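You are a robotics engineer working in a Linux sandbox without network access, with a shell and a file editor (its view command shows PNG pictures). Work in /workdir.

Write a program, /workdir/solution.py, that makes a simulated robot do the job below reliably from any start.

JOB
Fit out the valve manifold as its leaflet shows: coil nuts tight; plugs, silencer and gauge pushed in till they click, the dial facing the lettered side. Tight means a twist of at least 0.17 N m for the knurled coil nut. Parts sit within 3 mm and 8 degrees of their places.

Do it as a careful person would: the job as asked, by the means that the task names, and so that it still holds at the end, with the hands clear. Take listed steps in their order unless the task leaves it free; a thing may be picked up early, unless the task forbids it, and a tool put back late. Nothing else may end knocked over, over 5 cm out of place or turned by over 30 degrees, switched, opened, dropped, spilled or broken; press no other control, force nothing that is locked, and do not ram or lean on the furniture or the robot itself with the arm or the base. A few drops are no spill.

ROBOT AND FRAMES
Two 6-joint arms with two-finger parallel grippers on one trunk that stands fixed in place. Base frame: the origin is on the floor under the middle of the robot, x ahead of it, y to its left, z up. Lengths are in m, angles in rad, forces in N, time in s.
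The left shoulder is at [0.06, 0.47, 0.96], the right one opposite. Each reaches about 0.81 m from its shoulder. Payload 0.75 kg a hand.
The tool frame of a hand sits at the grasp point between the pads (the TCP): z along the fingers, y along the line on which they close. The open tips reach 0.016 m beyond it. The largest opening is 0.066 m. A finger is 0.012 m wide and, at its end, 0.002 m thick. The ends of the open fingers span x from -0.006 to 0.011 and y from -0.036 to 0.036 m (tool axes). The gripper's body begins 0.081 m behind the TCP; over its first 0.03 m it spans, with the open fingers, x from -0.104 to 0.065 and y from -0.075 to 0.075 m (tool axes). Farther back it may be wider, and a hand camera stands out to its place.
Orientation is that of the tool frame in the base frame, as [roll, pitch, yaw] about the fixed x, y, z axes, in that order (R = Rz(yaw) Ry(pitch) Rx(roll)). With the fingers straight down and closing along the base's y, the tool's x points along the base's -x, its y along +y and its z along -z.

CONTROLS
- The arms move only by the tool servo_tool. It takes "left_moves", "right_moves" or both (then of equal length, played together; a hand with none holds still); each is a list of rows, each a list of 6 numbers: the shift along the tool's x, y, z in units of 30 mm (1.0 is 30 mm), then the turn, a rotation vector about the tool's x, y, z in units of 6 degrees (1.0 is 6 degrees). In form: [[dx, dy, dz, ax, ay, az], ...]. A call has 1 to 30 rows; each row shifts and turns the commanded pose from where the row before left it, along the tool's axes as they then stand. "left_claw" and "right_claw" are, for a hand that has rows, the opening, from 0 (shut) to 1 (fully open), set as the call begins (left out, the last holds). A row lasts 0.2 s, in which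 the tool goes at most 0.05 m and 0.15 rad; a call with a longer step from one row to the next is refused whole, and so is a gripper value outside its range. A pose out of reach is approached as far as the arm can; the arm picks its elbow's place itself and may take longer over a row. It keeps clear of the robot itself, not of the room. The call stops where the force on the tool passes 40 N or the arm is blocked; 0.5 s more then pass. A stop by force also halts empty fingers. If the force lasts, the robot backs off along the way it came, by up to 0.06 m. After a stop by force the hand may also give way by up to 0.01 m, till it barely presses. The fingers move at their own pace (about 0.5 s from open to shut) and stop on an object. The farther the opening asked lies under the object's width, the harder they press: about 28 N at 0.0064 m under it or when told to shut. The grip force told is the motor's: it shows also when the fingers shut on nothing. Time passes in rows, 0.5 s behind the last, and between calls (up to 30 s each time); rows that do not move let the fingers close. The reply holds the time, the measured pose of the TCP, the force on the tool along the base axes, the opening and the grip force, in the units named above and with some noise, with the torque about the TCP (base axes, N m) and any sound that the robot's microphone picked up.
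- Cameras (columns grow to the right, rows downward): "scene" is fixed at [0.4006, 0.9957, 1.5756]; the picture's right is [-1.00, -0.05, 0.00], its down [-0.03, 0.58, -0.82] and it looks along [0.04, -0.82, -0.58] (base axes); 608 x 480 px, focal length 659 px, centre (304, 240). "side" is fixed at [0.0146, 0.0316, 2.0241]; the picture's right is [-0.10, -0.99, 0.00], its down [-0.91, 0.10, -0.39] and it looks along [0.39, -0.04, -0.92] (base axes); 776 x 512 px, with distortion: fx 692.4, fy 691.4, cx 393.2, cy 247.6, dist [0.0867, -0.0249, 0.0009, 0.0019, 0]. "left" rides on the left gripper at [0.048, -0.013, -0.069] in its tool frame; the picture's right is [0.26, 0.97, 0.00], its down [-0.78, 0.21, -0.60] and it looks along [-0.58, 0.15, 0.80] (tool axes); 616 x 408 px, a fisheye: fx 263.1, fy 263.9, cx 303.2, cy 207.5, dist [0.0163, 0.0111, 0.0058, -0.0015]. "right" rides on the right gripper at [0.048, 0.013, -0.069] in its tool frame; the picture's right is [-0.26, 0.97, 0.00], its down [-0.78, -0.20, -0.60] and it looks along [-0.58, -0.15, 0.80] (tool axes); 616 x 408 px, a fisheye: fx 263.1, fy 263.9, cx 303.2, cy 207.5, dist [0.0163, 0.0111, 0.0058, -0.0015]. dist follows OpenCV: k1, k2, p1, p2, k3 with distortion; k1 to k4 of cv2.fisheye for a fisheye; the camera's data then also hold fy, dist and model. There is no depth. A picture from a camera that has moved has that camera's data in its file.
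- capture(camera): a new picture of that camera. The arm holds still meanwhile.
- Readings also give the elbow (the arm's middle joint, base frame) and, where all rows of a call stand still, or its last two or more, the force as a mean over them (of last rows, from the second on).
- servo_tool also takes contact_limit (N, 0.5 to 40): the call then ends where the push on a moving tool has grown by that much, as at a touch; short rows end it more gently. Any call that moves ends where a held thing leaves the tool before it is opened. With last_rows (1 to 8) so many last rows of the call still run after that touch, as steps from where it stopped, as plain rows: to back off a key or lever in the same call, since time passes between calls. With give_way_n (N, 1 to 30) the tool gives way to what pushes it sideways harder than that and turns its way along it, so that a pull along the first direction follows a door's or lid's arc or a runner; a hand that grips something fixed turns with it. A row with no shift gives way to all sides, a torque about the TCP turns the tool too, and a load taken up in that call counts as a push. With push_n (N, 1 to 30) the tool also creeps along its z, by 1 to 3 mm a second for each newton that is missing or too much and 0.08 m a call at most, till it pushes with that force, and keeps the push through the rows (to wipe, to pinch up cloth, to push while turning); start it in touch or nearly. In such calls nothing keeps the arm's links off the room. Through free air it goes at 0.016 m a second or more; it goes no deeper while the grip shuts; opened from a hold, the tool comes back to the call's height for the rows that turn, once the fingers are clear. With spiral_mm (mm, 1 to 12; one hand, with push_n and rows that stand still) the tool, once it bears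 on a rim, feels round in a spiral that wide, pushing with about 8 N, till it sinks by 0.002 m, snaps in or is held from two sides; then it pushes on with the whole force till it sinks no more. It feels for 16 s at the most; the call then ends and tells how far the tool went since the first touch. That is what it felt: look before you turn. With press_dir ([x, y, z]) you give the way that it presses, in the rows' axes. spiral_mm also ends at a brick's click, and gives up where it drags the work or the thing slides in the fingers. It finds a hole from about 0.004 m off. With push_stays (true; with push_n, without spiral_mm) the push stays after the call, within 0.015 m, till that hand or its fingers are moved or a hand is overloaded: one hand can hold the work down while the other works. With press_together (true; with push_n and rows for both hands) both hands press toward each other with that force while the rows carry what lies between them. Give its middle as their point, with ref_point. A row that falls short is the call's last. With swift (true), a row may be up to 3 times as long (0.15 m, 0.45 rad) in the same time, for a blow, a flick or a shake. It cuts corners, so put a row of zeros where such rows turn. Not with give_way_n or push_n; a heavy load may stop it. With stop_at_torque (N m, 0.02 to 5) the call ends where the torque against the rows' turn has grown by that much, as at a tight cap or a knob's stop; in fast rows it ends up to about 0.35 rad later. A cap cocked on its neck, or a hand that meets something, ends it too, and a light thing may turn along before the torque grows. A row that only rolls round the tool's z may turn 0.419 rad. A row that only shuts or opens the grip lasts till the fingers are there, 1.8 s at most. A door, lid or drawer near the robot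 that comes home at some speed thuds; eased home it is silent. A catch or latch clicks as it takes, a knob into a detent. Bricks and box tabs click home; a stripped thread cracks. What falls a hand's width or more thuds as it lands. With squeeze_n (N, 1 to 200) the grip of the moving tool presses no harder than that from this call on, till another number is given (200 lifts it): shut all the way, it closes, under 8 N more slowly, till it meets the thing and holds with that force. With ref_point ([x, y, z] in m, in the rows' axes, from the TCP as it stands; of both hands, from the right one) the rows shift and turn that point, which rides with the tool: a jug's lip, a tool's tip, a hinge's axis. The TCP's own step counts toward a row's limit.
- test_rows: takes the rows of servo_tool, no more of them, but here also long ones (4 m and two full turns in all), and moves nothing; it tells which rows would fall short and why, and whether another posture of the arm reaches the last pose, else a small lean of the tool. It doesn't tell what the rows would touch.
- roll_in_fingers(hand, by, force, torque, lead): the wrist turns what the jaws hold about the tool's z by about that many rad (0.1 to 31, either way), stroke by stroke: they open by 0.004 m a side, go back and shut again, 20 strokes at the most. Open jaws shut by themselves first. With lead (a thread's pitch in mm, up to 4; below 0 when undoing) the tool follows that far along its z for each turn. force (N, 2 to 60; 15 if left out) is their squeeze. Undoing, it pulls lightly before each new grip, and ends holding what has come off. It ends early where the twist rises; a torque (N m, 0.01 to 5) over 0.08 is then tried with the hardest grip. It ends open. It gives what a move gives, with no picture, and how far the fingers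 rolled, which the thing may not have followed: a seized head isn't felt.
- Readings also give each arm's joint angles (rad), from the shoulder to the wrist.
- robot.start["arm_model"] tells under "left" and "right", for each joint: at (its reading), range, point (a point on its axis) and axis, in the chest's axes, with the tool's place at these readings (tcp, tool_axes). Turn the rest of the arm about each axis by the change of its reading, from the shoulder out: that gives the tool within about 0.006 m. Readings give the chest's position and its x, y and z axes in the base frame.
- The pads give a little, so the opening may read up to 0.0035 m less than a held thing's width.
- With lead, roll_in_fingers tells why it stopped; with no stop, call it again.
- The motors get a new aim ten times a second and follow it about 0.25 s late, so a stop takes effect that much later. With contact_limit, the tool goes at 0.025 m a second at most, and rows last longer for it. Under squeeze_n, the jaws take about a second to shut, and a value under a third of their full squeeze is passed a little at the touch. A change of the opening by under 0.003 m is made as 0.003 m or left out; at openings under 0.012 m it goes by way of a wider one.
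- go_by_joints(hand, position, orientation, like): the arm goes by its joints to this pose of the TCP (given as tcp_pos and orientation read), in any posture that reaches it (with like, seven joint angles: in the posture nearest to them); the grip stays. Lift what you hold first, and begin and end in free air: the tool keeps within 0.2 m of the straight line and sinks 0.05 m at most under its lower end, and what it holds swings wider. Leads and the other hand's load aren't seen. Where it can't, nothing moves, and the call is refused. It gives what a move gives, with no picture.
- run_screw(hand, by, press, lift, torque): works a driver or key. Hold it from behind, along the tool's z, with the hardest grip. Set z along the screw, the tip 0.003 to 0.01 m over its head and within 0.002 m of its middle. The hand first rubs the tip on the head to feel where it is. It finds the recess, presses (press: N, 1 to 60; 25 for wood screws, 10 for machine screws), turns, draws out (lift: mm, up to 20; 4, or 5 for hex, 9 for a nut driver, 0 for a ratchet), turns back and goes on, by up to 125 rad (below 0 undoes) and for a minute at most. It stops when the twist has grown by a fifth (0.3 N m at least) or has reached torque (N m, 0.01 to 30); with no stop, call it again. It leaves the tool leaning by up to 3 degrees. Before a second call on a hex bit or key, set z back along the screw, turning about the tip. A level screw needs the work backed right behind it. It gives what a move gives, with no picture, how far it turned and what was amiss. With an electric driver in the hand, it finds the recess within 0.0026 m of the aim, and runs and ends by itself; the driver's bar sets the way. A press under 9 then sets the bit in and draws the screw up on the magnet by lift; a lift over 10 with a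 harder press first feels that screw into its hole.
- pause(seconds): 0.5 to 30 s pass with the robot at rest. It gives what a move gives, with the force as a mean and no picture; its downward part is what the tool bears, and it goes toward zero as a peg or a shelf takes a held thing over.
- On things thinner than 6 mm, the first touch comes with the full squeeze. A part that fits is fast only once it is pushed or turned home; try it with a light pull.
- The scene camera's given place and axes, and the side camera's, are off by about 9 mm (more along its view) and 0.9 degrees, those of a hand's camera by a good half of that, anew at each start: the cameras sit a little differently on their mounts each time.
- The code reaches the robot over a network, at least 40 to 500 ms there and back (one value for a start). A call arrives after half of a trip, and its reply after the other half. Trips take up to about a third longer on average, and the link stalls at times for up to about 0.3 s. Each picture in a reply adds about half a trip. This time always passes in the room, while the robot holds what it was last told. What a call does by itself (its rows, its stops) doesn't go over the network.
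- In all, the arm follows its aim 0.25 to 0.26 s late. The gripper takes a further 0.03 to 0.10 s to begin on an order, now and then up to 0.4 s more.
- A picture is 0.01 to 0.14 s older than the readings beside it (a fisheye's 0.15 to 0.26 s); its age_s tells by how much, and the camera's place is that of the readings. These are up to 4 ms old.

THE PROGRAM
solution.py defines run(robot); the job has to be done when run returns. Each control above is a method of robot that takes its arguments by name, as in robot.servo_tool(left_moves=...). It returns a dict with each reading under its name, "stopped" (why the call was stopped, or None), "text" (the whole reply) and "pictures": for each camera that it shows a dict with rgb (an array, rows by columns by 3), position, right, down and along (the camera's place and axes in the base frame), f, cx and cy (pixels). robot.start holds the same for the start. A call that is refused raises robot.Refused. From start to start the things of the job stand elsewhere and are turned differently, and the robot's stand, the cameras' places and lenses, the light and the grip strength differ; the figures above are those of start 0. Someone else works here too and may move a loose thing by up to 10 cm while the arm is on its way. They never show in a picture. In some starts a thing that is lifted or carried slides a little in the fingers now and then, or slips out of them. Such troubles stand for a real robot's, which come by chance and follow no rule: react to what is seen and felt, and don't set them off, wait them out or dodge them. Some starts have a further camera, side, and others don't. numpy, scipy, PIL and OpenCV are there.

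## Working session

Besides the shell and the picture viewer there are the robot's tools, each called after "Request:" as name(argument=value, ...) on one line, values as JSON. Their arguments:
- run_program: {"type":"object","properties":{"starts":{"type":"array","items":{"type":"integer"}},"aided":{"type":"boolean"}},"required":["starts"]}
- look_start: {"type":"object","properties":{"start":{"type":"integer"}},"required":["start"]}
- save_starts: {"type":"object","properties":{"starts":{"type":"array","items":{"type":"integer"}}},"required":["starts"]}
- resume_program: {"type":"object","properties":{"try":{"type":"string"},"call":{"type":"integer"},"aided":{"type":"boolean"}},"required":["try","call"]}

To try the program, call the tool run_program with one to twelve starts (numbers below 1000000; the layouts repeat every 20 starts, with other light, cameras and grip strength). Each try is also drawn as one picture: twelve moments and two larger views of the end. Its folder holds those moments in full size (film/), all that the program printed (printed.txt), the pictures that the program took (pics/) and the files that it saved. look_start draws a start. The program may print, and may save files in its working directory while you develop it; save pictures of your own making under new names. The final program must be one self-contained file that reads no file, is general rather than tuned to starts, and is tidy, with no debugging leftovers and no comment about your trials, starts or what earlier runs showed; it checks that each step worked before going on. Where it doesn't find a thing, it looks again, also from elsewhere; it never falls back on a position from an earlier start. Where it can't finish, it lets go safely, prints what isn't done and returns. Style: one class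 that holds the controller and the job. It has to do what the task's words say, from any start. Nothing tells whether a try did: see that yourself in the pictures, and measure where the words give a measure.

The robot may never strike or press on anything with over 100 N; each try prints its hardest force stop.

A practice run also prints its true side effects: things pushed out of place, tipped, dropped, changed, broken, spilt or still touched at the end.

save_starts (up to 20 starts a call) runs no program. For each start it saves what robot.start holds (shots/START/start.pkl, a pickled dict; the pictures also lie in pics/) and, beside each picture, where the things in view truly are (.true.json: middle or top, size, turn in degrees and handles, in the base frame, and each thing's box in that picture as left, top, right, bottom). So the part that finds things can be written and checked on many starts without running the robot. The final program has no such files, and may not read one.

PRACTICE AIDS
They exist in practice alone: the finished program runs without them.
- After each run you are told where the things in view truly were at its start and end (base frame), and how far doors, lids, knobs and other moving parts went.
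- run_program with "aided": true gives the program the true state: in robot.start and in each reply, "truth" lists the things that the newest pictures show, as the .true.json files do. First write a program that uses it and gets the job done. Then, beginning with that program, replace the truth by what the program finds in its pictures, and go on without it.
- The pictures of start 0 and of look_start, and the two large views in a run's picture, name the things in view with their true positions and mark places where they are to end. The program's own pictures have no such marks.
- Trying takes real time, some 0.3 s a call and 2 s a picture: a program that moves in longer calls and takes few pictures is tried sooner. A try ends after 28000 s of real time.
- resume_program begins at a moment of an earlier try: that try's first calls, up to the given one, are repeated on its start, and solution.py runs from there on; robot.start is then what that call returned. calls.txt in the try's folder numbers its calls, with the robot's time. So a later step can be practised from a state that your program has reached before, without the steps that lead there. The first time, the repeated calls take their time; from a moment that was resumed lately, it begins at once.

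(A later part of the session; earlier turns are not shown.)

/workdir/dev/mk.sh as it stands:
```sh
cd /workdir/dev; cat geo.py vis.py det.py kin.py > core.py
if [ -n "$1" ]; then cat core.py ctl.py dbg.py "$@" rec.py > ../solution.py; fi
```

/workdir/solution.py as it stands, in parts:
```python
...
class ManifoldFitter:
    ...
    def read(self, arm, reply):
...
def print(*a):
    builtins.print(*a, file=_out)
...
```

```bash
cd /workdir/dev; sed -n 520,600p job2.py; cat job1.py; cat xt.py xd.py dbg.py rec.py
```

```text
    def find_work(self):
        """Get a first sight of the manifold."""
        for view in self.first_sights():
            fit = find_manifold(view, view.pose, self.body)
            if fit is not None:
                pose = view.pose @ fit.pose
                self.state[12:] = np.r_[pose[:3, 3], heading(pose)]
                return
        raise Trouble("the manifold is not to be seen")

    def bring(self, station):
        """Slide the manifold to where an arm can work on it from above: first along the mat's edge if it
        lies farther back."""
        corner = upright((station[0, 3], *self.state[13:15]), 0)
        self.slide_manifold(*[corner] * bool(self.state[12] > station[0, 3] + 40 * MM), station)
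        self.checkpoint('LR'[int(station[1, 3] < 0)])

    def fit_out(self):
        self.persist("finding the manifold", self.find_work)
        self.stand_clear()
        for arm in self.arms:
            self.persist("surveying", self.survey, arm)
        self.home = self.manifold()
        self.checkpoint('a')
        self.fit_all()

    def fit_all(self):
        for seat in self.seats:
            if seat.filled: continue  # DEBUG
            self.persist("fitting the " + seat.name, self.fill, seat, tries=20)
            if not seat.filled:
                raise Trouble("no %s is to be had" % seat.kind.name)
            self.checkpoint(seat.name.replace(' ', ''))

    def put_back(self):
        if self.home is not None and not self.lies_at(self.home, NEAR_HOME):
            self.slide_manifold(self.home, pushing=True)

    def stand_clear(self):
        for arm in self.arms:
            self.park(arm)

    def work(self, first=None):
        """Do the job, put the manifold back, and say what is left undone."""
        for step in (first or self.fit_out, lambda: self.persist("putting the manifold back", self.put_back),
                     lambda: self.persist("clearing the hands", self.stand_clear)):
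            try:
                step()
            except Trouble as trouble:
                print("Given up: %s" % trouble)
        for seat in self.seats:
            if not seat.filled:
                print("Not done: %s" % seat.name)

    # ------------------------------------------------------------ finding the manifold

    def viewpoints(self, arm, centre):
        """Tool poses from which the hand's camera has a place on the mat in view."""
        toward, side = bearing(arm, centre), np.sign(arm.points[0, 1])
        for back, across, height, yaw, lean in ((0.09, 0, 0.19, 0, 18), (0.15, 0.06, 0.15, -35, 5),
                                                (0.06, -0.05, 0.17, 30, 25), (0.07, 0, 0.15, 0, 25)):
            for more in np.arange(0, 0.3, 0.02):
                pose = frame(centre + turn([0, 0, toward]) @ [-back - more, across * side, height],
                             hand_axes(toward + side * yaw * DEG, lean * DEG + more))
                if self.joints_for(arm, pose, margin=0.2) is not None:
                    yield pose
                    break

    def survey(self, arm):
        """Look at the manifold from several sides, to learn the errors of the arm and its camera."""
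        sights = 0
        for pose in self.viewpoints(arm, self.state[12:15].copy()):
            self.travel(arm, pose)
            view = self.look(arm)
            self.learn_mount(arm, view)
            sights += self.see_manifold(arm, view) is not None
        self.park(arm)
        if sights < 2:
            raise Trouble("the %s hand's camera doesn't find the manifold" % arm.name)

    def sight_manifold(self, arm):
        """The manifold as the hand sees it from here, or else from higher up."""
        seen = self.see_manifold(arm, self.look(arm))
        for pose in self.viewpoints(arm, self.state[12:15].copy()) if seen is None else ():
            self.travel(arm, pose)
            if self.see_manifold(arm, self.look(arm)) is not None:
                return None
        if seen is None:
            raise Trouble("the manifold is not to be seen")
        return seen

    def park(self, arm):
        goal = frame([0.36, np.sign(arm.points[0, 1]) * 0.42, self.state[14] + PARKED], DOWN)
        if np.linalg.norm((goal - self.pose(arm))[:3, 3]) > 30 * MM:
            self.travel(arm, goal)

    # ------------------------------------------------------------ sliding the manifold

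    def expect_manifold(self, pose):
        """The manifold has been moved, to about this pose."""
        self.state[[12, 13, 15]] = pose[0, 3], pose[1, 3], heading(pose)
        self.doubt += np.diag(np.r_[np.zeros(12), 0.02, 0.02, 0.0005, 0.1] ** 2)

    def haul(self, start, end, shares):
        """Take the manifold from one pose to another, leading the soft joints by the pull that it takes."""
        holds = [inverse(start) @ self.pose(arm) for arm in self.arms]
        way, swing = (end - start)[:2, 3], wrap(heading(end) - heading(start))
        force = SLIDING_FORCE + 0.2 * len(self.fitted())
        pulls = [np.r_[share * force * unit(way), LIFT] for share in shares]
        count = int(np.linalg.norm(way) / 0.02) + 1
        for share in np.r_[0, 1:count + 1, count] / count:
            place = upright(start[:3, 3] + np.r_[share * way, 0], heading(start) + share * swing)
            plans, rates = [], []
            for arm, hold, pull in zip(self.arms, holds, pulls):
                joints = self.reach(arm, place @ hold)
                motion, (low, high) = forward(arm, joints)[1], play(arm, joints)
                lead = np.where(np.linalg.solve(motion, np.r_[way, 0, 0, 0, 0]) > 0, high, low)
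                aim = joints + lead + SOFTNESS * (pull @ motion[:3])
                plans.append((arm, np.linspace(arm.aim, aim, 8)[1:]))
                rates.append(motion[:3])
                arm.straining = True
            if self.drive(*plans)["stopped"]:
                break
            for arm, hold, pull, rate in zip(self.arms, holds, pulls, rates):
                if share == 0:
                    hold[:3, 3] = (inverse(start) @ self.pose(arm))[:3, 3]
                miss = (place @ hold - self.pose(arm))[:3, 3]
                pull[:2] += 0.6 * np.linalg.solve((rate * SOFTNESS @ rate.T)[:2, :2] + 0.5 * MM * np.eye(2), miss[:2])
                pull[:2] /= max(1, np.linalg.norm(pull[:2]) / (1.6 * force))
                pull[2] = np.clip(LIFT + 0.5 * miss[2] / MM, 0, 2 * LIFT)
                self.note('   miss', miss * 1000, 'pull', pull)
        for arm in self.arms:
            arm.straining = False
        self.drive(*[(arm, np.linspace(arm.aim, arm.joints + play(arm, arm.joints).mean(0), 4)[1:])
                     for arm in self.arms])
        shift = np.mean([self.pose(arm) - start @ hold for arm, hold in zip(self.arms, holds)], 0)[:3, 3]
        self.expect_manifold(frame(shift) @ start)

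    def hover(self, arm, hold):
        """Bring the hand before a place on the manifold. Returns the manifold as the hand sees it."""
        for _ in range(4):
            goal = self.manifold() @ hold @ frame((0, 0, -40 * MM))
            if np.linalg.norm((goal - self.pose(arm))[:3, 3]) > 15 * MM:
                self.travel(arm, goal)
            seen = self.sight_manifold(arm)
            if seen is not None and np.linalg.norm((seen @ hold - self.pose(arm))[:3, 3]) < 60 * MM:
                return seen
        raise Trouble("the %s hand can't get to the manifold" % arm.name)

    def lies_at(self, goal, within):
        miss = step_of(inverse(goal) @ self.manifold())
        self.note('slide miss', miss * 1000)
        return np.linalg.norm(miss[:2]) < within and abs(miss[5]) < within / 0.12

    def slide_manifold(self, *goals, pushing=False):
        """Slide the manifold through these poses with both hands: by the fitting at either end,
        or pushing with the fingers astride its two near corners."""
        if pushing:
            opening, within = 24 * MM, NEAR_HOME
            holds = [frame(np.array([-68, 25, 36]) * MM, hand_axes(-30 * DEG, 33 * DEG)),
                     frame(np.array([-52, -91, 38]) * MM, hand_axes(45 * DEG, 20 * DEG))]
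        else:
            opening, within = 34 * MM, 11 * MM
            holds = [frame(np.array([x, y + side * 3, 60]) * MM, hand_axes(-side * np.pi / 2, 35 * DEG))
                     for (x, y, _), side in ((PORTS["P"], 1), (PORTS["R"], -1))]
        for arm in self.arms:
            self.park(arm)
        goals = list(goals)
        for _ in range(5):
            sights = []
            for arm, hold in zip(self.arms, holds):
                self.grip(arm, opening)
                sights.append(self.hover(arm, hold))
                if self.lies_at(goals[-1], within):
                    return
            for arm, hold, seen in zip(self.arms, holds, sights):
                self.go(arm, seen @ hold @ frame((0, 0, -15 * MM)), seen @ hold, stride=0.008)
                if not pushing:
                    self.grip(arm, 0)
            while pushing or all(12 * MM < arm.opening < 23 * MM for arm in self.arms):
                self.haul(self.manifold(), goals[0], (1.2, 0.8) if pushing else (1, 1))
                if len(goals) == 1 or np.linalg.norm((goals[0] - self.manifold())[:2, 3]) > 15 * MM:
                    break
                goals.pop(0)
            for arm in self.arms:
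                self.grip(arm, 36 * MM)
            for arm in self.arms:
                self.go(arm, self.pose(arm) @ frame((0, 0, -40 * MM)))
        raise Trouble("the manifold doesn't slide to its place")


def run(robot):
    ManifoldFitter(robot).work()


def run(robot):
    self = ManifoldFitter(robot)
    rng = np.random.default_rng(int(robot.start['pictures']['scene']['rgb'].sum()) % 100000)
    RATE = {'coil': 0.3, 'coil nut': 0.3, 'plug': 0.4, 'silencer': 0.6, 'gauge': 0.6}
    dropped, line_up = Counter(), self.line_up

    def dropping(arm, turned):
        name = arm.held.kind.name
        if dropped[name] < 2 and rng.random() < RATE[name]:
            dropped[name] += 1
            p, a, mode = self.pose(arm), rng.uniform(-1, 1, 4), rng.choice(3, p=[0.5, 0.25, 0.25])
            goal = raised(self.manifold() @ turned, 0.055) @ inverse(arm.held.pose)
            if mode == 0:
                q = frame(p[:3, 3] + [0.004 * a[0], 0.004 * a[1], 0], turn([0.12 * a[2], -0.12 * abs(a[3]), 0]) @ p[:3, :3])
                if self.joints_for(arm, q) is not None:
                    self.go(arm, q)
            else:
                share = 1 if mode == 2 else rng.uniform(0.3, 0.9)
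                xy = p[:3, 3] + share * (goal - p)[:3, 3]
                self.travel(arm, frame([xy[0] + 0.004 * a[0], xy[1] + 0.004 * a[1], goal[2, 3] if mode == 2 else self.state[14] + CLEAR], goal[:3, :3]))
            print('DROP', name, mode, np.round(self.pose(arm)[:3, 3] * 1000))
            held, arm.held = arm.held, None
            self.grip(arm, arm.opening + 10 * MM); arm.held = held
            self.grip(arm, 0, rows=4)
        return line_up(arm, turned)
    self.line_up = dropping

    def fit_all():
        for seat in list(self.seats):
            try:
                self.persist("fitting the " + seat.name, self.fill, seat, tries=14)
            except Trouble as t:
                print('FAILED', t)
            if not seat.filled:
                print('FAILED', seat.name); seat.filled = True
            self.checkpoint(seat.name.replace(' ', ''))
    self.fit_all = fit_all
    self.put_back = lambda: None
    self.work()

    # DEBUG
    def note(self, *a):
        print(*[np.round(x, 2) if isinstance(x, (np.ndarray, float)) else x for x in a])

    def note_call(self, control, arguments, reply):
        assert reply['time'] < 4200, 'TIME CAP'
        extra = {k: v for k, v in arguments.items() if not k.endswith('_moves') and k not in ('hand', 'press_dir')}
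        extra = ' '.join('%s=%.2f' % (k.split('_')[-1] if 'claw' in k else k, v) for k, v in extra.items())
        for arm in self.arms:
            if arm.name + '_moves' in arguments or arguments.get('hand') == arm.name:
                self.note(' #%d[%.0f]' % (len(self.robot.log) - 1, reply['time']), arm.name[0], control[:5], len(arguments.get(arm.name + '_moves', [])), extra or '', 'p', np.round(self.pose(arm)[:3, 3] * 1000, 1),
                      'F', np.round(arm.force).astype(int), 'w %.1f' % (arm.opening * 1000), 'g %.0f' % reply[arm.name + '_gripper_force'], 'Tz %.2f' % reply[arm.name + '_wrist_torque'][2], (reply['stopped'] or '')[:90],
                      *['%s: %s' % (k, reply[k]) for k in reply if not k.startswith(('left', 'right', 'chest', 'stop', 'text', 'time', 'pictures'))])

    def note_fit(self, name, view, shape, pose, covers, fit):
        self.nfit = getattr(self, 'nfit', 0) + 1
        W = view.pose @ pose
        self.note('fit%03d' % self.nfit, name, 'sup', fit.support, getattr(fit, 'like', ''), fit.count, W[:3, 3] * 1000, turn_of(W[:3, :3]) / DEG)
        s = outline(view, shape, pose, covers)
        im = cv2.resize(np.clip(view.rgb[..., ::-1] * 1.3, 0, 255).astype(np.uint8), None, fx=2, fy=2, interpolation=cv2.INTER_CUBIC)
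        for p in s.pixels:
            cv2.circle(im, (int((2 * p[0] + .5) * 16), int((2 * p[1] + .5) * 16)), 14, (0, 255, 0), -1, cv2.LINE_AA, 4)
        cv2.imwrite('fit%03d.jpg' % self.nfit, cv2.rotate(im, cv2.ROTATE_180) if view.model == 'fisheye' else im)

    def checkpoint(self, name):
        import pickle
        d = {k: v for k, v in self.__dict__.items() if k not in ('robot', 'body') and not callable(v)}
        class P(pickle.Pickler):
            def persistent_id(s, o):
                return o.name if isinstance(o, Record) and hasattr(o, 'shape') and hasattr(o, 'name') else None
        P(open('ck_%s.pkl' % name, 'wb')).dump(d)
        print('CHECKPOINT', name, 'call', len(self.robot.log) - 1, 'clock', round(time.time() % 10000))

    @classmethod
    def restore(cls, robot, blob):
        import pickle, base64, io
        class U(pickle.Unpickler):
            def persistent_load(s, n):
                return {k.name: k for k in (COIL, NUT, PLUG, SILENCER, GAUGE)}[n]
        self = cls.__new__(cls)
        self.__dict__.update(U(io.BytesIO(base64.b64decode(blob))).load())
        self.robot, self.body = robot, manifold_shape()
        return self

    def note_view(self, arm, view):
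        import pickle
        pickle.dump(dict(i=len(self.robot.log) - 1, arm=arm.name, pose=view.pose, mount=arm.mount, opening=arm.opening, state=self.state.copy(),
                         held=arm.held and (arm.held.kind.name, arm.held.pose)), open('views.pkl', 'ab'))


import pickle, traceback, time, builtins
np.set_printoptions(suppress=True, linewidth=200)
_out = open('dbg.txt', 'w', buffering=1)
def print(*a):
    builtins.print(*a, file=_out)
class Rec:
    def __init__(s, r):
        s.r = r; s.start = r.start; s.Refused = r.Refused; s.log = [('start', {}, r.start)]
    def __getattr__(s, n):
        def f(**kw):
            o = getattr(s.r, n)(**kw); s.log.append((n, kw, o)); return o
        return f
_run = run
def run(robot):
    r = Rec(robot)
    try: _run(r)
    except Exception: print(traceback.format_exc()[-600:]); builtins.print('CRASH')
    pickle.dump(r.log, open('log.pkl', 'wb'))
```

```bash
cd /workdir/dev; cat ctl.py kin.py
```

```text
class Trouble(Exception):
    """A step did not go as it should."""


class ManifoldFitter:
    """Drives the two arms by what their cameras see, and fits out the manifold."""

    def __init__(self, robot):
        self.robot = robot
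        self.arms = [self.make_arm(name, index) for index, name in enumerate(("left", "right"))]
        self.body = manifold_shape()
        self.seats = leaflet()
        self.loose, self.holder_spots, self.taken = [], [], Counter()
        self.shaken = False
        self.home = self.lost_at = None
        # What is estimated: six joint offsets for each arm, then the manifold's x, y, z and yaw.
        # Until the manifold is seen, the mat is taken to lie well under the hands.
        self.state = np.r_[np.zeros(14), min(robot.start[arm.name + "_tcp_pos"][2] for arm in self.arms) - PARKED, 0]
        self.doubt = np.diag(np.r_[np.tile([0.015, 0.015, 0.02, 0.05, 0.05, 0.07], 2), 0.1, 0.1, 0.1, 0.5] ** 2)

    # ------------------------------------------------------------ readings

    def make_arm(self, name, index):
        start = self.robot.start
        model, chest = start["arm_model"][name], frame(start["chest position"], np.array(start["chest axes"]).T)
        arm = Record(
            name=name, index=index, offsets=slice(6 * index, 6 * index + 6), zero=np.array(model["at"])[JOINTS],
            limits=np.array(model["range"])[JOINTS].T, points=apply(chest, model["point"])[JOINTS],
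            axes=unit(np.array(model["axis"])[JOINTS] @ chest[:3, :3].T),
            tool=chest @ frame(model["tcp"], Rotation.from_matrix(np.array(model["tool_axes"]).T).as_matrix()),
            straining=False, held=None)
        self.read(arm, start)
        arm.aim = arm.joints
        # The tool's pose in the frame of its camera.
        arm.mount = inverse(make_view(start["pictures"][name]).pose) @ forward(arm, arm.joints)[0]
        arm.mount_doubt = spread((4, 4, 6), 0.4)
        return arm

    def read(self, arm, reply):
        axes = Rotation.from_euler("xyz", reply[arm.name + "_orientation"]).as_matrix()
        joints = np.array(reply[arm.name + "_joint angles"])[JOINTS]
        exact = solve(arm, frame(reply[arm.name + "_tcp_pos"], axes), joints)
        arm.joints = joints if exact is None else exact
        arm.opening = reply[arm.name + "_gripper_width"]
        arm.force = np.array(reply[arm.name + "_wrist_force"])
        arm.torque = np.array(reply[arm.name + "_wrist_torque"])

    def pose(self, arm):
        """Where the tool truly is, as far as the joint offsets are known."""
        return forward(arm, arm.joints + self.state[arm.offsets])[0]

    def manifold(self):
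        return upright(self.state[12:15], self.state[15])

    def fitted(self):
        return [seat for seat in self.seats if seat.filled]

    # ------------------------------------------------------------ motion

    def order(self, control, **arguments):
        """Make one call, and keep track of where each arm's command now lies."""
        reply = getattr(self.robot, control)(**arguments)
        for arm in self.arms:
            self.read(arm, reply)
            if reply["stopped"] and arm.name + "_moves" in arguments:
                arm.aim = arm.joints
            elif not arm.straining:
                arm.aim = arm.joints + np.clip(arm.aim - arm.joints, *play(arm, arm.joints))
        self.note_call(control, arguments, reply)
        for arm in self.arms:
            if arm.held is not None and "snap" in str(reply.get("heard")):
                arm.held.clicked = True
            if arm.held is not None and reply[arm.name + "_gripper_force"] < 8:  # the grip is slack: see how it ends
                self.read(arm, self.robot.pause(seconds=1.5))
            if arm.held is not None and arm.opening < 3.5 * MM:
                name, self.lost_at, arm.held = arm.held.kind.name, self.pose(arm)[:3, 3], None
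                raise Trouble("the %s slipped out of the fingers" % name)
        return reply

    def joints_for(self, arm, goal, margin=0.06):
        """The joint readings that put the tool at the goal; None if it is out of easy reach."""
        swing = bearing(arm, goal[:3, 3]) - bearing(arm, arm.tool[:3, 3])
        seed = np.array([arm.zero[0] + arm.axes[0, 2] * swing, 0.6, 1.1, 0, 1.3, 0])
        seed[5] = turn_of(forward(arm, seed)[0][:3, :3].T @ goal[:3, :3])[2]
        joints = solve(arm, goal, seed)
        if joints is None:
            return None
        joints -= self.state[arm.offsets]
        joints[5] = wrap(joints[5])
        inside = np.all((joints > arm.limits[0] + margin) & (joints < arm.limits[1] - margin))
        return joints if inside and min(joints[2] - STRAIGHT_ELBOW, joints[4] - STRAIGHT_WRIST) > margin else None

    def reach(self, arm, goal):
        joints = self.joints_for(arm, goal, margin=0.02)
        if joints is None:
            raise Trouble("a place is out of the %s arm's reach" % arm.name)
        return joints

    def path(self, arm, goals, stride):
        """Joint readings along straight lines through the goals."""
        offsets, path = self.state[arm.offsets], [arm.joints]
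        for goal in goals:
            first, last = path[-1], self.reach(arm, goal)
            origin = forward(arm, first + offsets)[0][:3, 3]
            count = int(max(np.linalg.norm(goal[:3, 3] - origin) / stride, np.abs(last - first).max() / 0.12)) + 1
            for share in np.arange(1, count + 1) / count:
                seed = first + share * (last - first) + offsets
                between = frame(origin + share * (goal[:3, 3] - origin), forward(arm, seed)[0][:3, :3])
                joints = solve(arm, between, seed)
                path.append((seed if joints is None else joints) - offsets)
        return path[1:]

    def drive(self, *plans, rest=0, **options):
        """Lead the commands of one or both arms through lists of joint angles. Returns the last reply."""
        tracks = [(arm, rows_for(arm, aims)) for arm, aims in plans]
        length = max(len(rows) for _, rows in tracks) + rest
        for first in range(0, length, 30):
            for arm, rows in tracks:
                some = (rows + [([0.0] * 6, rows[-1][1])] * length)[first:min(first + 30, length)]
                options[arm.name + "_moves"], arm.aim = [row for row, _ in some], some[-1][1]
            reply = self.order("servo_tool", **options)
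            if reply["stopped"]:
                break
        return reply

    def move(self, arm, *goals, stride=0.025, free=False, **options):
        """Go through the goals, with each joint's command led by its play. Returns the last reply.
        In free air, the joints that have come a long way one way end at that edge of their play."""
        joints, slack, run, aims = arm.joints, arm.aim - arm.joints, np.zeros(6), []
        for following in self.path(arm, goals, stride):
            low, high = play(arm, following)
            change = np.where(np.abs(following - joints) > 1e-3, following - joints, 0)
            slack = np.where(change > 0, high, np.where(change < 0, low, np.clip(slack, low, high)))
            joints, run = joints + change, np.where(change * run < 0, change, run + change)
            aims.append(following + slack)
        reply = self.drive((arm, aims), **options)
        if free and not reply["stopped"]:
            arm.aim = np.where(np.abs(run) > 0.01, arm.joints + slack, arm.aim)
        return reply

    def go(self, arm, *goals, **options):
        """A move through free air."""
        reply = self.move(arm, *goals, free=True, **options)
        if arm.held is None and "held thing" in (reply["stopped"] or ""):  # the fingers have merely lost touch
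            reply = self.move(arm, *goals, free=True, **options)
        if reply["stopped"]:
            raise Trouble("the %s arm was stopped: %s" % (arm.name, reply["stopped"]))

    def relax(self, arm, **options):
        """Put each joint's command in the middle of its play, so that the hand presses on nothing."""
        self.drive((arm, [arm.joints + play(arm, arm.joints).mean(0)]), rest=1, **options)

    def grip(self, arm, opening, rows=2, **options):
        claw = float(np.clip(opening / OPEN, 0, 1))
        options.update({arm.name + "_moves": [[0.0] * 6] * rows, arm.name + "_claw": claw})
        return self.order("servo_tool", **options)

    def above(self, arm, pose, height):
        """The pose, raised; and drawn toward the shoulder, if it would be out of reach."""
        inward = turn([0, 0, bearing(arm, pose[:3, 3])]) @ [-5 * MM, 0, 0]
        poses = [frame(count * inward + height * UP) @ pose for count in range(12)]
        return next((pose for pose in poses if self.joints_for(arm, pose, margin=0.03) is not None), poses[0])

    def travel(self, arm, goal, opening=None):
        """Rise above everything on the mat, cross over and come down to the goal."""
        level, here = self.state[14] + CLEAR, self.pose(arm)
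        corners = [self.above(arm, pose, level - pose[2, 3]) for pose in (here, goal) if pose[2, 3] < level]
        claw = {} if opening is None else {arm.name + "_claw": float(min(opening / OPEN, 1))}
        self.go(arm, *corners, goal, rest=1, **claw)

    # ------------------------------------------------------------ seeing

    def look(self, arm):
        """A picture from the hand, with the camera's true pose and what the hand hides."""
        view = make_view(self.robot.capture(camera=arm.name)["pictures"][arm.name])
        self.place_view(arm, view)
        self.note_view(arm, view)
        return view

    def place_view(self, arm, view):
        view.pose = self.pose(arm) @ inverse(arm.mount)
        view.covers = moved(finger_shape(arm.opening), arm.mount)

    def learn_mount(self, arm, view):
        """Find where the camera sits on the hand, from the outline of the fingers."""
        variants = [frame((0, 0, depth * MM)) @ arm.mount for depth in range(-16, 17, 4)]
        fit = locate(view, finger_shape(arm.opening), arm.mount, arm.mount_doubt, radius=30, variants=variants, tries=3)
        self.note("mount", fit.support, step_of(inverse(arm.mount) @ fit.pose) * 1000)
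        if fit.support > 0.6:
            arm.mount, arm.mount_doubt = fit.pose, fit.covariance + spread(0.3, 0.02)
            self.place_view(arm, view)
        return fit.support > 0.6

    def solids(self, without=None):
        """The parts on the mat and on the manifold, and their holder, in the room's frame."""
        placed = [(part.kind, part.pose) for part in self.loose if part is not without]
        placed += [(seat.kind, self.manifold() @ seat.pose) for seat in self.fitted()]
        solids = [solid for kind, pose in placed for solid in moved(kind.shape, pose)]
        if self.holder_spots:
            low, high = np.min(self.holder_spots, 0) - HOLDER_RIM, np.max(self.holder_spots, 0) + HOLDER_RIM
            low[2], high[2] = low[2] - PLUG.waits, low[2] - 3 * MM
            solids.append(box(*np.c_[low, high] / MM, UNSEEN, spacing=10))
        return solids

    def obstacles(self, without=None):
        return self.solids(without) + moved(self.body, self.manifold())

    def covers(self, arm, view, without=None):
        """Everything that may hide a part from the camera, in the camera's frame."""
        return view.covers + moved(self.obstacles(without), inverse(view.pose))

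    def see_manifold(self, arm, view):
        """The manifold's pose as this picture shows it, or None. It also improves the estimates."""
        covers = view.covers + moved(self.solids(), inverse(view.pose))
        if arm.held is not None:
            covers += moved(arm.held.kind.shape, arm.mount @ arm.held.pose)
        guess = inverse(view.pose) @ self.manifold()
        fit = locate(view, self.body, guess, spread(8, 2), covers, radius=16)
        fit = refine(view, self.body, fit.pose, guess, spread(8, 2), covers, reaches=(3, 2))
        if fit.support < 0.65:
            found = find_manifold(view, view.pose, self.body, view.covers)
            if found is not None:
                found = refine(view, self.body, found.pose, found.pose, spread(8, 2), covers)
                fit = max(fit, found, key=lambda f: f.support)
        self.note_fit("manifold", view, self.body, fit.pose, covers, fit)
        if fit.support < 0.55 or fit.count < 100:
            return None
        self.absorb(arm, arm.mount, fit)
        self.place_view(arm, view)
        return view.pose @ fit.pose

    def absorb(self, arm, mount, fit):
        """A Kalman step on the joint offsets and the manifold's place, from one sight of it."""
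        sight, prior = inverse(mount) @ fit.pose, self.state.copy()

        def miss(state):
            tool = forward(arm, arm.joints + state[arm.offsets])[0]
            return step_of(inverse(upright(state[12:15], state[15])) @ tool @ sight)

        lever = np.stack([step_of(inverse(sight) @ nudge(1e-6 * e) @ sight) for e in np.eye(6)], 1) / 1e-6
        noise = 4 * fit.covariance + lever @ spread(1.0, 0.25) @ lever.T
        loose = np.diag(np.r_[np.zeros(12), 0.05, 0.05, 0, 0.3] ** 2)
        for doubt in (self.doubt, self.doubt + loose):
            state = prior
            for _ in range(3):
                rates = np.stack([miss(state + 1e-6 * e) - miss(state) for e in np.eye(16)], 1) / 1e-6
                surprise = rates @ (state - prior) - miss(state)
                weight = np.linalg.inv(rates @ doubt @ rates.T + noise)
                gain = doubt @ rates.T @ weight
                state = prior + gain @ surprise
            self.note("absorb", surprise @ weight @ surprise, state[arm.offsets] * 1000, state[12:] * 1000)
            if surprise @ weight @ surprise < 25:
                self.state, self.doubt = state, doubt - gain @ rates @ doubt
                return


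# ---------------------------------------------------------------- the arms

JOINTS = [0, 1, 3, 4, 5, 6]  # the third listed joint never turns
DOWN = np.diag([-1.0, 1.0, -1.0])
TIP = 16.6 * MM  # from the TCP to the fingertips
STRAIGHT_ELBOW, STRAIGHT_WRIST = 0.21, 0.12  # the least bends with which the arm stays under control
SOFTNESS = np.array([6.4, 3, 2.4, 13, 13, 60]) / 1000  # of each joint, in rad per N m
OPEN = 66 * MM
CLEAR, PARKED = 0.14, 0.25  # heights over the mat: at which the TCP passes over everything, and at which it waits
SLIDING_FORCE, LIFT = 8.0, 3.5  # N for each hand: to slide the bare manifold, and to lighten it meanwhile
NEAR_HOME = 35 * MM  # how near to its first place the manifold is put back
LEAN_COST = 15  # in choosing a grasp, for each rad by which the hand leans
STATIONS = (0.405, 0.11), (0.425, -0.065)  # where the left and the right hand reach the manifold from above
STROKE = 2.9  # how far the last joint turns to either side
TIGHT = 0.21  # N m: the twist asked for, and what the joint's friction may add to its reading
# In x and y from the manifold's first place: the middle and the half size of the area in which its parts
# are looked for, and spots on either side where one may be set down.
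WORK_AREA = (-0.05, 0.0), (0.23, 0.42)
FREE_SPOTS = [(-0.13, 0.285), (0.02, 0.285), (-0.13, 0.22), (-0.06, 0.285), (0.02, 0.22), (-0.06, 0.22)]


def forward(arm, joints):
    """The tool's pose at these joint angles, and its motion for each joint."""
    pose, points, axes = np.eye(4), [], []
    for point, axis, angle in zip(arm.points, arm.axes, joints - arm.zero):
        points.append(apply(pose, point))
        axes.append(pose[:3, :3] @ axis)
        rotation = turn(axis * angle)
        pose = pose @ frame(point - rotation @ point, rotation)
    pose = pose @ arm.tool
    return pose, np.hstack([np.cross(axes, pose[:3, 3] - points), axes]).T


def solve(arm, goal, joints):
    """Joint angles near the given ones that reach the goal; None if there are none."""
    joints = np.array(joints, float)
    for _ in range(40):
        pose, rates = forward(arm, joints)
        miss = np.r_[goal[:3, 3] - pose[:3, 3], turn_of(goal[:3, :3] @ pose[:3, :3].T)]
        if np.abs(miss).max() < 1e-6:
            return joints
        step = np.linalg.solve(rates.T @ rates + 1e-6 * np.eye(6), rates.T @ miss)
        joints += step / max(1, np.abs(step[:5]).max() / 0.4)
        joints[2] = max(joints[2], STRAIGHT_ELBOW)
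    return None


def bearing(arm, point):
    """The direction from the shoulder to a point, seen from above."""
    return np.arctan2(point[1] - arm.points[0, 1], point[0] - arm.points[0, 0])


def play(arm, joints):
    """How far the command runs ahead of each joint when that turns backward and forward."""
    reach = np.linalg.norm((forward(arm, joints)[0][:3, 3] - arm.points[0])[:2])
    return MM * np.array([[-2.5, -63 * reach, -6, -4.5, -6, -4.5], [2.5, 15 * reach, 9, 2.5, 1, 4.5]])


def rows_for(arm, aims):
    """The rows that take the arm's command through these joint angles, each with the angles it leads to."""
    commanded, rows = forward(arm, arm.aim)[0], []
    for aim in aims:
        aim = np.r_[aim[:2], max(aim[2], STRAIGHT_ELBOW), aim[3:]]
        step = step_of(inverse(commanded) @ forward(arm, aim)[0])
        count = int(max(np.linalg.norm(step[:3]) / 0.045, np.linalg.norm(step[3:]) / 0.14)) + 1
        for share in np.arange(1, count + 1) / count:
            part = inverse(nudge(step * (share - 1 / count))) @ nudge(step * share)
            rows.append(((step_of(part) / np.repeat([30 * MM, 6 * DEG], 3)).tolist(), aim))
        commanded = commanded @ nudge(step)
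    return rows


def hand_axes(yaw, lean=0.0):
    """Fingers down with the camera looking along yaw, then leant so that they point that way."""
    return turn([0, 0, yaw]) @ turn([0, -lean, 0]) @ DOWN


# ---------------------------------------------------------------- grasps

def reaching(spot, floor, past=5 * MM):
    """The tool's pose with the fingertips just past a spot (a pose), and kept above a floor."""
    tool = spot @ frame((0, 0, past - TIP))
    corners = apply(tool, [(-6 * MM, 0, TIP), (11 * MM, 0, TIP)])
    return raised(tool, max(floor - corners[:, 2].min(), 0))


def grasps(kind, pose):
    """The proper ways to take a part as it lies: its pose, the tool's pose on it, the width, and a rank."""
    standing, floor, poses = tilt(pose) < 30 * DEG, lowest(kind.shape, pose), [pose]
    if kind.round and abs(pose[2, 2]) > 0.7:
        poses = [pose @ upright((0, 0, 0), yaw) for yaw in YAWS]
    elif kind.round:
        poses = [pose @ upright((0, 0, 0), np.arctan2(pose[2, 1], pose[2, 0]) + yaw) for yaw in (0, np.pi)]
    for pose, (rank, (yaw, offset, width)) in product(poses, enumerate(kind.grips)):
        for lean in np.arange(-180, 180, 10 if standing else 5) * DEG:
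            tool = pose @ frame((offset, 0, kind.waist), hand_axes(yaw, lean))
            if tilt(tool) > 125 * DEG and abs(tool[2, 1]) < 0.4:
                tool = reaching(tool, floor + 3 * MM) if standing else reaching(tool, floor + MM, 7 * MM)
                yield Record(pose=pose, grasp=inverse(pose) @ tool, width=width, rank=rank, rough=False)


def rough_grasps(kind, pose, chance):
    """Ways to get hold of a part from any side and anywhere along it, just to move it elsewhere."""
    points = np.vstack([apply(pose, part.edges[:, :3]) for part in kind.whole])
    for along in (kind.waist, kind.height - 3 * MM, -5 * MM if kind.tube else 3 * MM):
        for yaw, lean in product(YAWS, np.array([0, 15, 30, 42, 50]) * DEG):
            tool = reaching(frame(apply(pose, along * UP), hand_axes(yaw, lean)), points[:, 2].min() + MM)
            x, y, z = apply(inverse(tool), points).T
            between = y[(z < TIP) & (np.abs(x - 3 * MM) < 5 * MM + 0.35 * (TIP - z))]
            if len(between) and 5 * MM < np.ptp(between) < OPEN - 8 * MM:
                tool = tool @ frame((0, (between.min() + between.max()) / 2, 0))
                rank = (np.ptp(between) + 2 * abs(along - kind.waist)) / (4 * MM) + 3 * chance.random()
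                yield Record(pose=pose, grasp=inverse(pose) @ tool, width=np.ptp(between), rank=rank, rough=True)


def best_move(ease, ways, places, spare, most_lean=55 * DEG):
    """The best of the ways to take a part, with so much spare room between the fingers, and to set it at
    one of the places (pose, cost); None if there is none."""
    best = None
    ups, costs = np.reshape([pose[2, :3] for pose, _ in places], (-1, 3)), np.array([cost for _, cost in places])
    for way in sorted(ways, key=lambda way: -tilt(way.pose @ way.grasp)):
        leans = np.arccos(np.clip(-ups @ way.grasp[:3, 2], -1, 1))
        least = np.where(leans < most_lean, costs + LEAN_COST * leans, np.inf)
        start = way.rank + LEAN_COST * (np.pi - tilt(way.pose @ way.grasp))
        for index in np.argsort(least):
            if start + least[index] >= (np.inf if best is None else best.cost - 0.5):
                break
            start = way.rank + ease(way.pose @ way.grasp, way.width + spare)
            if np.isfinite(start):
                cost = start + costs[index] + ease(places[index][0] @ way.grasp, way.width + 8 * MM)
                if cost < (np.inf if best is None else best.cost):
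                    best = Record(cost=cost, end=places[index][0], opening=way.width + spare, **vars(way))
    return best
```

```bash
cd /workdir/dev; sh mk.sh job1.py job2.py xd.py; cd /tmp && python3 - <<'E'
import importlib.util,pickle,ast,builtins,sys
src=open('/workdir/solution.py').read()
ns={}
exec(compile(src,'s','exec'),ns)
# undefined-name check
import symtable
def walk(t,out):
    for s in t.get_symbols():
        if s.is_global() and s.is_referenced() and s.get_name() not in ns and not hasattr(builtins,s.get_name()): out.add((t.get_name(),s.get_name()))
    for c in t.get_children(): walk(c,out)
out=set(); walk(symtable.symtable(src,'s','exec'),out); print(out,file=sys.stderr)
tree=ast.parse(src)
cls=[n for n in tree.body if isinstance(n,ast.ClassDef) and n.name=='ManifoldFitter'][0]
meth={n.name for n in cls.body if isinstance(n,ast.FunctionDef)}
attrs={n.attr for n in ast.walk(cls) if isinstance(n,ast.Attribute) and isinstance(n.value,ast.Name) and n.value.id=='self'}
stored={n.attr for n in ast.walk(cls) if isinstance(n,ast.Attribute) and isinstance(n.value,ast.Name) and n.value.id=='self' and isinstance(n.ctx,ast.Store)}
print(attrs-meth-stored, meth-attrs,file=sys.stderr)
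E
cd /workdir/dev; cat det.py | sed -n 1,187p
```

```text
# ---------------------------------------------------------------- finding things in a whole picture

def blue_spots(view):
    """The middles of the blue patches in a picture, largest first."""
    red, green, blue = cv2.split(cv2.GaussianBlur(view.rgb, (0, 0), 1.0))
    mask = (blue - red > 0.33 * blue + 6) & (blue > 1.05 * green)
    _, _, stats, _ = cv2.connectedComponentsWithStats(mask.astype(np.uint8))
    stats = sorted((s for s in stats[1:] if s[4] >= 8), key=lambda s: -s[4])[:14]
    return np.array([s[:2] + (s[2:4] - 1) / 2 for s in stats]).reshape(-1, 2)


def find_manifold(view, camera, shape, covers=()):
    """The manifold's pose in the camera's frame, from its row of blue rings; None if it isn't there."""
    spots = blue_spots(view)
    if len(spots) < 3:
        return None
    rings = np.array([(x, y, PORT_TOP) for x, y, _ in PORTS.values()]) * MM
    sights = rays(view, spots) @ camera[:3, :3].T
    below = np.flatnonzero(sights[:, 2] < -0.15)
    guesses = []
    for i, j in permutations(below, 2):
        first, last = sights[i] / -sights[i, 2], sights[j] / -sights[j, 2]
        for a, b in ((0, 3), (0, 2), (1, 3)):
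            height = (rings[a, 1] - rings[b, 1]) / np.linalg.norm(first - last)
            pose = upright((0, 0, 0), np.arctan2(*(first - last)[1::-1]) - np.pi / 2)
            pose[:3, 3] = camera[:3, 3] + height * first - apply(pose, rings[a])
            pose = inverse(camera) @ pose
            expected = project(view, apply(pose, rings))
            misses = np.linalg.norm(expected[:, None] - spots, axis=2).min(1) / np.linalg.norm(spots[i] - spots[j])
            if np.sum(misses < 0.06) >= 3 and 0.04 < height < 1.6:
                guesses.append((np.minimum(misses, 0.06).sum(), pose))
    best = None
    for _, pose in sorted(guesses, key=lambda guess: guess[0])[:4]:
        pivot = frame(rings.mean(0))
        leans = [pose @ pivot @ frame(axes=turn([0, a * DEG, 0])) @ inverse(pivot) for a in (-6, -3, 0, 3, 6)]
        fit = locate(view, shape, pose, spread(15, 5), covers, radius=6, variants=leans)
        fit = refine(view, shape, fit.pose, pose, spread(15, 5), covers)
        if best is None or fit.support > best.support:
            best = fit
        if best.support > 0.75:
            break
    return best if best is not None and best.support > 0.55 else None


def tint_mask(view, tint):
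    """How much each pixel looks like the tint, from 0 to 1."""
    if tint not in view.masks:
        red, green, blue = cv2.split(cv2.GaussianBlur(view.rgb, (0, 0), 1.0) + 4)
        if tint == RED:
            share = (1 - np.maximum(green, blue) / red - 0.25) / 0.2
        elif tint == BRASS:
            share = np.minimum((1 - blue / green - 0.1) / 0.15, (red / green - 0.88) / 0.1)
            share = np.minimum(share, (green / red - 0.5) / 0.1)
        else:
            share = (0.7 - (view.grey + 4) / np.percentile(view.grey + 4, 70)) / 0.2
        view.masks[tint] = np.clip(share, 0, 1).astype(np.float32)
    return view.masks[tint]


def explained(sights, tint, covers):
    """Which sights (in the camera's frame) end on a known thing of this tint."""
    eye, flat = np.zeros(3), sights.reshape(-1, 3)
    alike = depths([part for part in covers if part.tint == tint], eye, flat, 1.5 * MM)
    others = depths([part for part in covers if part.tint != tint], eye, flat, -1 * MM)
    return (alike < others).reshape(sights.shape[:-1])


def likely_sights(view, kind, level, covers):
    """The directions, likeliest first, of patches with the part's colour and the size it has at that level."""
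    pixels = np.stack(np.meshgrid(np.arange(0, view.size[0], 2), np.arange(0, view.size[1], 2)), -1)
    sights = rays(view, pixels)
    known = cv2.resize(explained(sights, kind.tint, covers).astype(np.float32), tuple(view.size))
    sights = sights @ view.pose[:3, :3].T
    reach = (view.pose[2, 3] - level) / np.maximum(-sights[..., 2], 1e-3)
    radius = view.focal[0] * kind.radius / np.maximum(reach, 0.03)
    mask = tint_mask(view, kind.tint)
    if kind.tint == DARK:  # a dial or a label counts with what surrounds it
        _, labels, stats, _ = cv2.connectedComponentsWithStats((mask == 0).astype(np.uint8), connectivity=4)
        mask = np.maximum(mask, (labels > 0) & (stats[labels, 4] < 5 * radius.max() ** 2))
    mask = mask * (1 - known)

    def ring(share):
        spots = [(pixels + share * radius[..., None] * [np.cos(a), np.sin(a)]).astype(np.float32)
                 for a in np.arange(12) * np.pi / 6]
        return np.mean([cv2.remap(mask, spot, None, cv2.INTER_LINEAR) for spot in spots], 0)

    scores = cv2.GaussianBlur((ring(0.5) + 2 * ring(0.85)) / 3 - 0.7 * ring(1.7), (0, 0), 1.5)
    scores[(reach > 0.5) | ~in_picture(view, pixels, 12)] = 0
    rows, columns = np.nonzero((scores >= cv2.dilate(scores, np.ones((9, 9), np.uint8))) & (scores > 0.15))
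    return sights[rows, columns][np.argsort(-scores[rows, columns])]


def likeness(view, shape, pose, covers):
    """How much of a shape (pose in the camera's frame) has its own colours in the picture."""
    solids, eye = moved([part for part in shape if part.tint < ANY], pose), np.zeros(3)
    corners = project(view, np.vstack([part.edges[:, :3] for part in solids]))
    pixels = np.stack(np.meshgrid(*np.linspace(corners.min(0), corners.max(0), 18).T), -1).reshape(-1, 2)
    sights = rays(view, pixels)
    entries = np.array([entry(part, eye, sights) for part in solids])
    own = np.flatnonzero((entries.min(0) < depths(covers, eye, sights, 1.0 * MM)) & in_picture(view, pixels))
    columns, rows = np.rint(pixels[own]).astype(int).T
    tints, grey = np.array([part.tint for part in solids])[entries.argmin(0)[own]], view.grey[rows, columns] + 4
    shares = np.zeros(len(own))
    for tint in set(tints) - {LIGHT}:
        shares[tints == tint] = tint_mask(view, tint)[rows, columns][tints == tint]
    if np.any(tints == DARK):  # dials and labels are light by comparison with their housings
        lightness = grey / np.median(grey[tints == DARK])
        shares = np.where(tints == LIGHT, np.clip(lightness - 2, 0, 1), shares)
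    return float(np.mean(shares)) if len(own) else 0.0


def fit_part(view, shape, guesses, shift, angle, covers, radius=12, alike=0.6):
    """Fit a part near the best of some guesses. These, and the doubts (mm, degrees), are in the room's axes.
    The support is marked down where less than the share `alike` of the part has its own colours."""
    variants = [inverse(view.pose) @ guess for guess in guesses]
    found = [match + (pose,) for pose in variants for match in slide(view, shape, pose, radius, covers, 2)]
    fits = []
    for _, pose, variant in sorted(found, key=lambda match: -match[0])[:3 + len(guesses) // 8]:
        axes = np.kron(np.eye(2), (view.pose @ variant)[:3, :3])
        fit = refine(view, shape, pose, variant, axes.T @ spread(shift, angle) @ axes, covers)
        fit.like = likeness(view, shape, fit.pose, covers)
        fit.merit = fit.support * fit.like * fit.count ** 0.25
        fit.support *= min(fit.like / alike, 1)
        fits.append(fit)
    best = max(fits, key=lambda fit: fit.merit, default=None)
    if best is None or best.count < 20:
        return Record(pose=guesses[0], support=0.0, merit=0.0, count=0)
    best.pose = view.pose @ best.pose
    return best


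def fit_fallen(view, kind, spot, covers):
    """Fit a part that lies over a spot: on one of its sides, or else leaning in whatever way."""
    guesses = [resting(kind, rest, spot, yaw) for rest in kind.rests
               for yaw in YAWS[:1 if kind.round and abs(rest[2, 2]) > 0.9 else None]]
    best = fit_part(view, kind.whole, guesses, (15, 15, 5), (6, 6, 15), covers, radius=20)
    middle, chance = frame(kind.waist * UP), np.random.default_rng(0)
    for scatter in (90, 30, 15, 10):
        if best.support < 0.8 and (scatter == 90 or best.support > 0.25):
            turns = chance.normal(0, scatter * DEG, (30 + scatter * (1 if kind.round else 3), 3))
            guesses = [best.pose @ middle @ frame(axes=turn(vector)) @ inverse(middle) for vector in turns]
            fit = fit_part(view, kind.whole, guesses, (15, 15, 10), 20, covers, radius=16)
            best = max(best, fit, key=lambda fit: fit.merit)
    return best


def face_brightness(view, pose, points, normal, covers, least_slant):
    """The picture's brightness at points (mm) on a part's face; None unless that is in plain sight."""
    pose = inverse(view.pose) @ pose
    points = apply(pose, points * MM)
    middle, pixels = points.reshape(-1, 3).mean(0), project(view, points)
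    if (np.linalg.norm(middle) > 0.2 or -unit(middle) @ pose[:3, :3] @ normal < np.sin(least_slant)
            or not in_picture(view, pixels).all() or hidden(covers, np.zeros(3), points.reshape(-1, 3)).mean() > 0.1):
        return None
    return map_coordinates(view.grey + 4, [pixels[..., 1], pixels[..., 0]], order=1)


def label_inverted(view, pose, covers):
    """Whether a coil's label sits low and has the gap in its writing on the wrong side."""
    y, z = np.meshgrid(np.arange(-8, 8.1, 0.5), np.arange(9, 25, 0.5))
    shades = face_brightness(view, pose, np.stack([np.full_like(y, -15.8), y, z], -1), [-1, 0, 0], covers, 10 * DEG)
    if shades is None:
        return False
    writing = (z > 13) & (z < 20)
    gap = shades[writing & (np.abs(y + 2.2) < 0.6)].mean() - shades[writing & (np.abs(y - 2.2) < 0.6)].mean()
    return gap + shades[z > 21.5].mean() - shades[z < 12].mean() < -0.2 * np.ptp(shades)


def nut_inverted(view, pose, covers):
    """Whether a nut shows its collar where its smooth top should be, or the reverse."""
    angle, radius = np.meshgrid(YAWS, np.arange(5.8, 10.4, 0.3))
    ring = np.stack([radius * np.cos(angle), radius * np.sin(angle), np.full_like(angle, 13.3)], -1)
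    for facing, smooth in ((pose, True), (pose @ NUT.upended, False)):
        shades = face_brightness(view, facing, ring, UP, covers, 35 * DEG)
        if shades is not None:
            trend = np.polynomial.polynomial.polyfit(radius[:, 0], shades, 1)
            roughness = np.std(shades - trend[0] - trend[1] * radius, 0) / shades.mean(0)
            return (np.median(roughness) < 0.025) != smooth
    return False


def right_way_up(view, kind, pose, covers):
    """The pose, turned over if the part's markings show that it lies the other way up."""
    inverted = label_inverted(view, pose, covers) if kind is COIL else kind is NUT and nut_inverted(view, pose, covers)
    return pose @ kind.upended if inverted else poseset()
{'__dict__'} {'restore', '__init__', 'work'}
```

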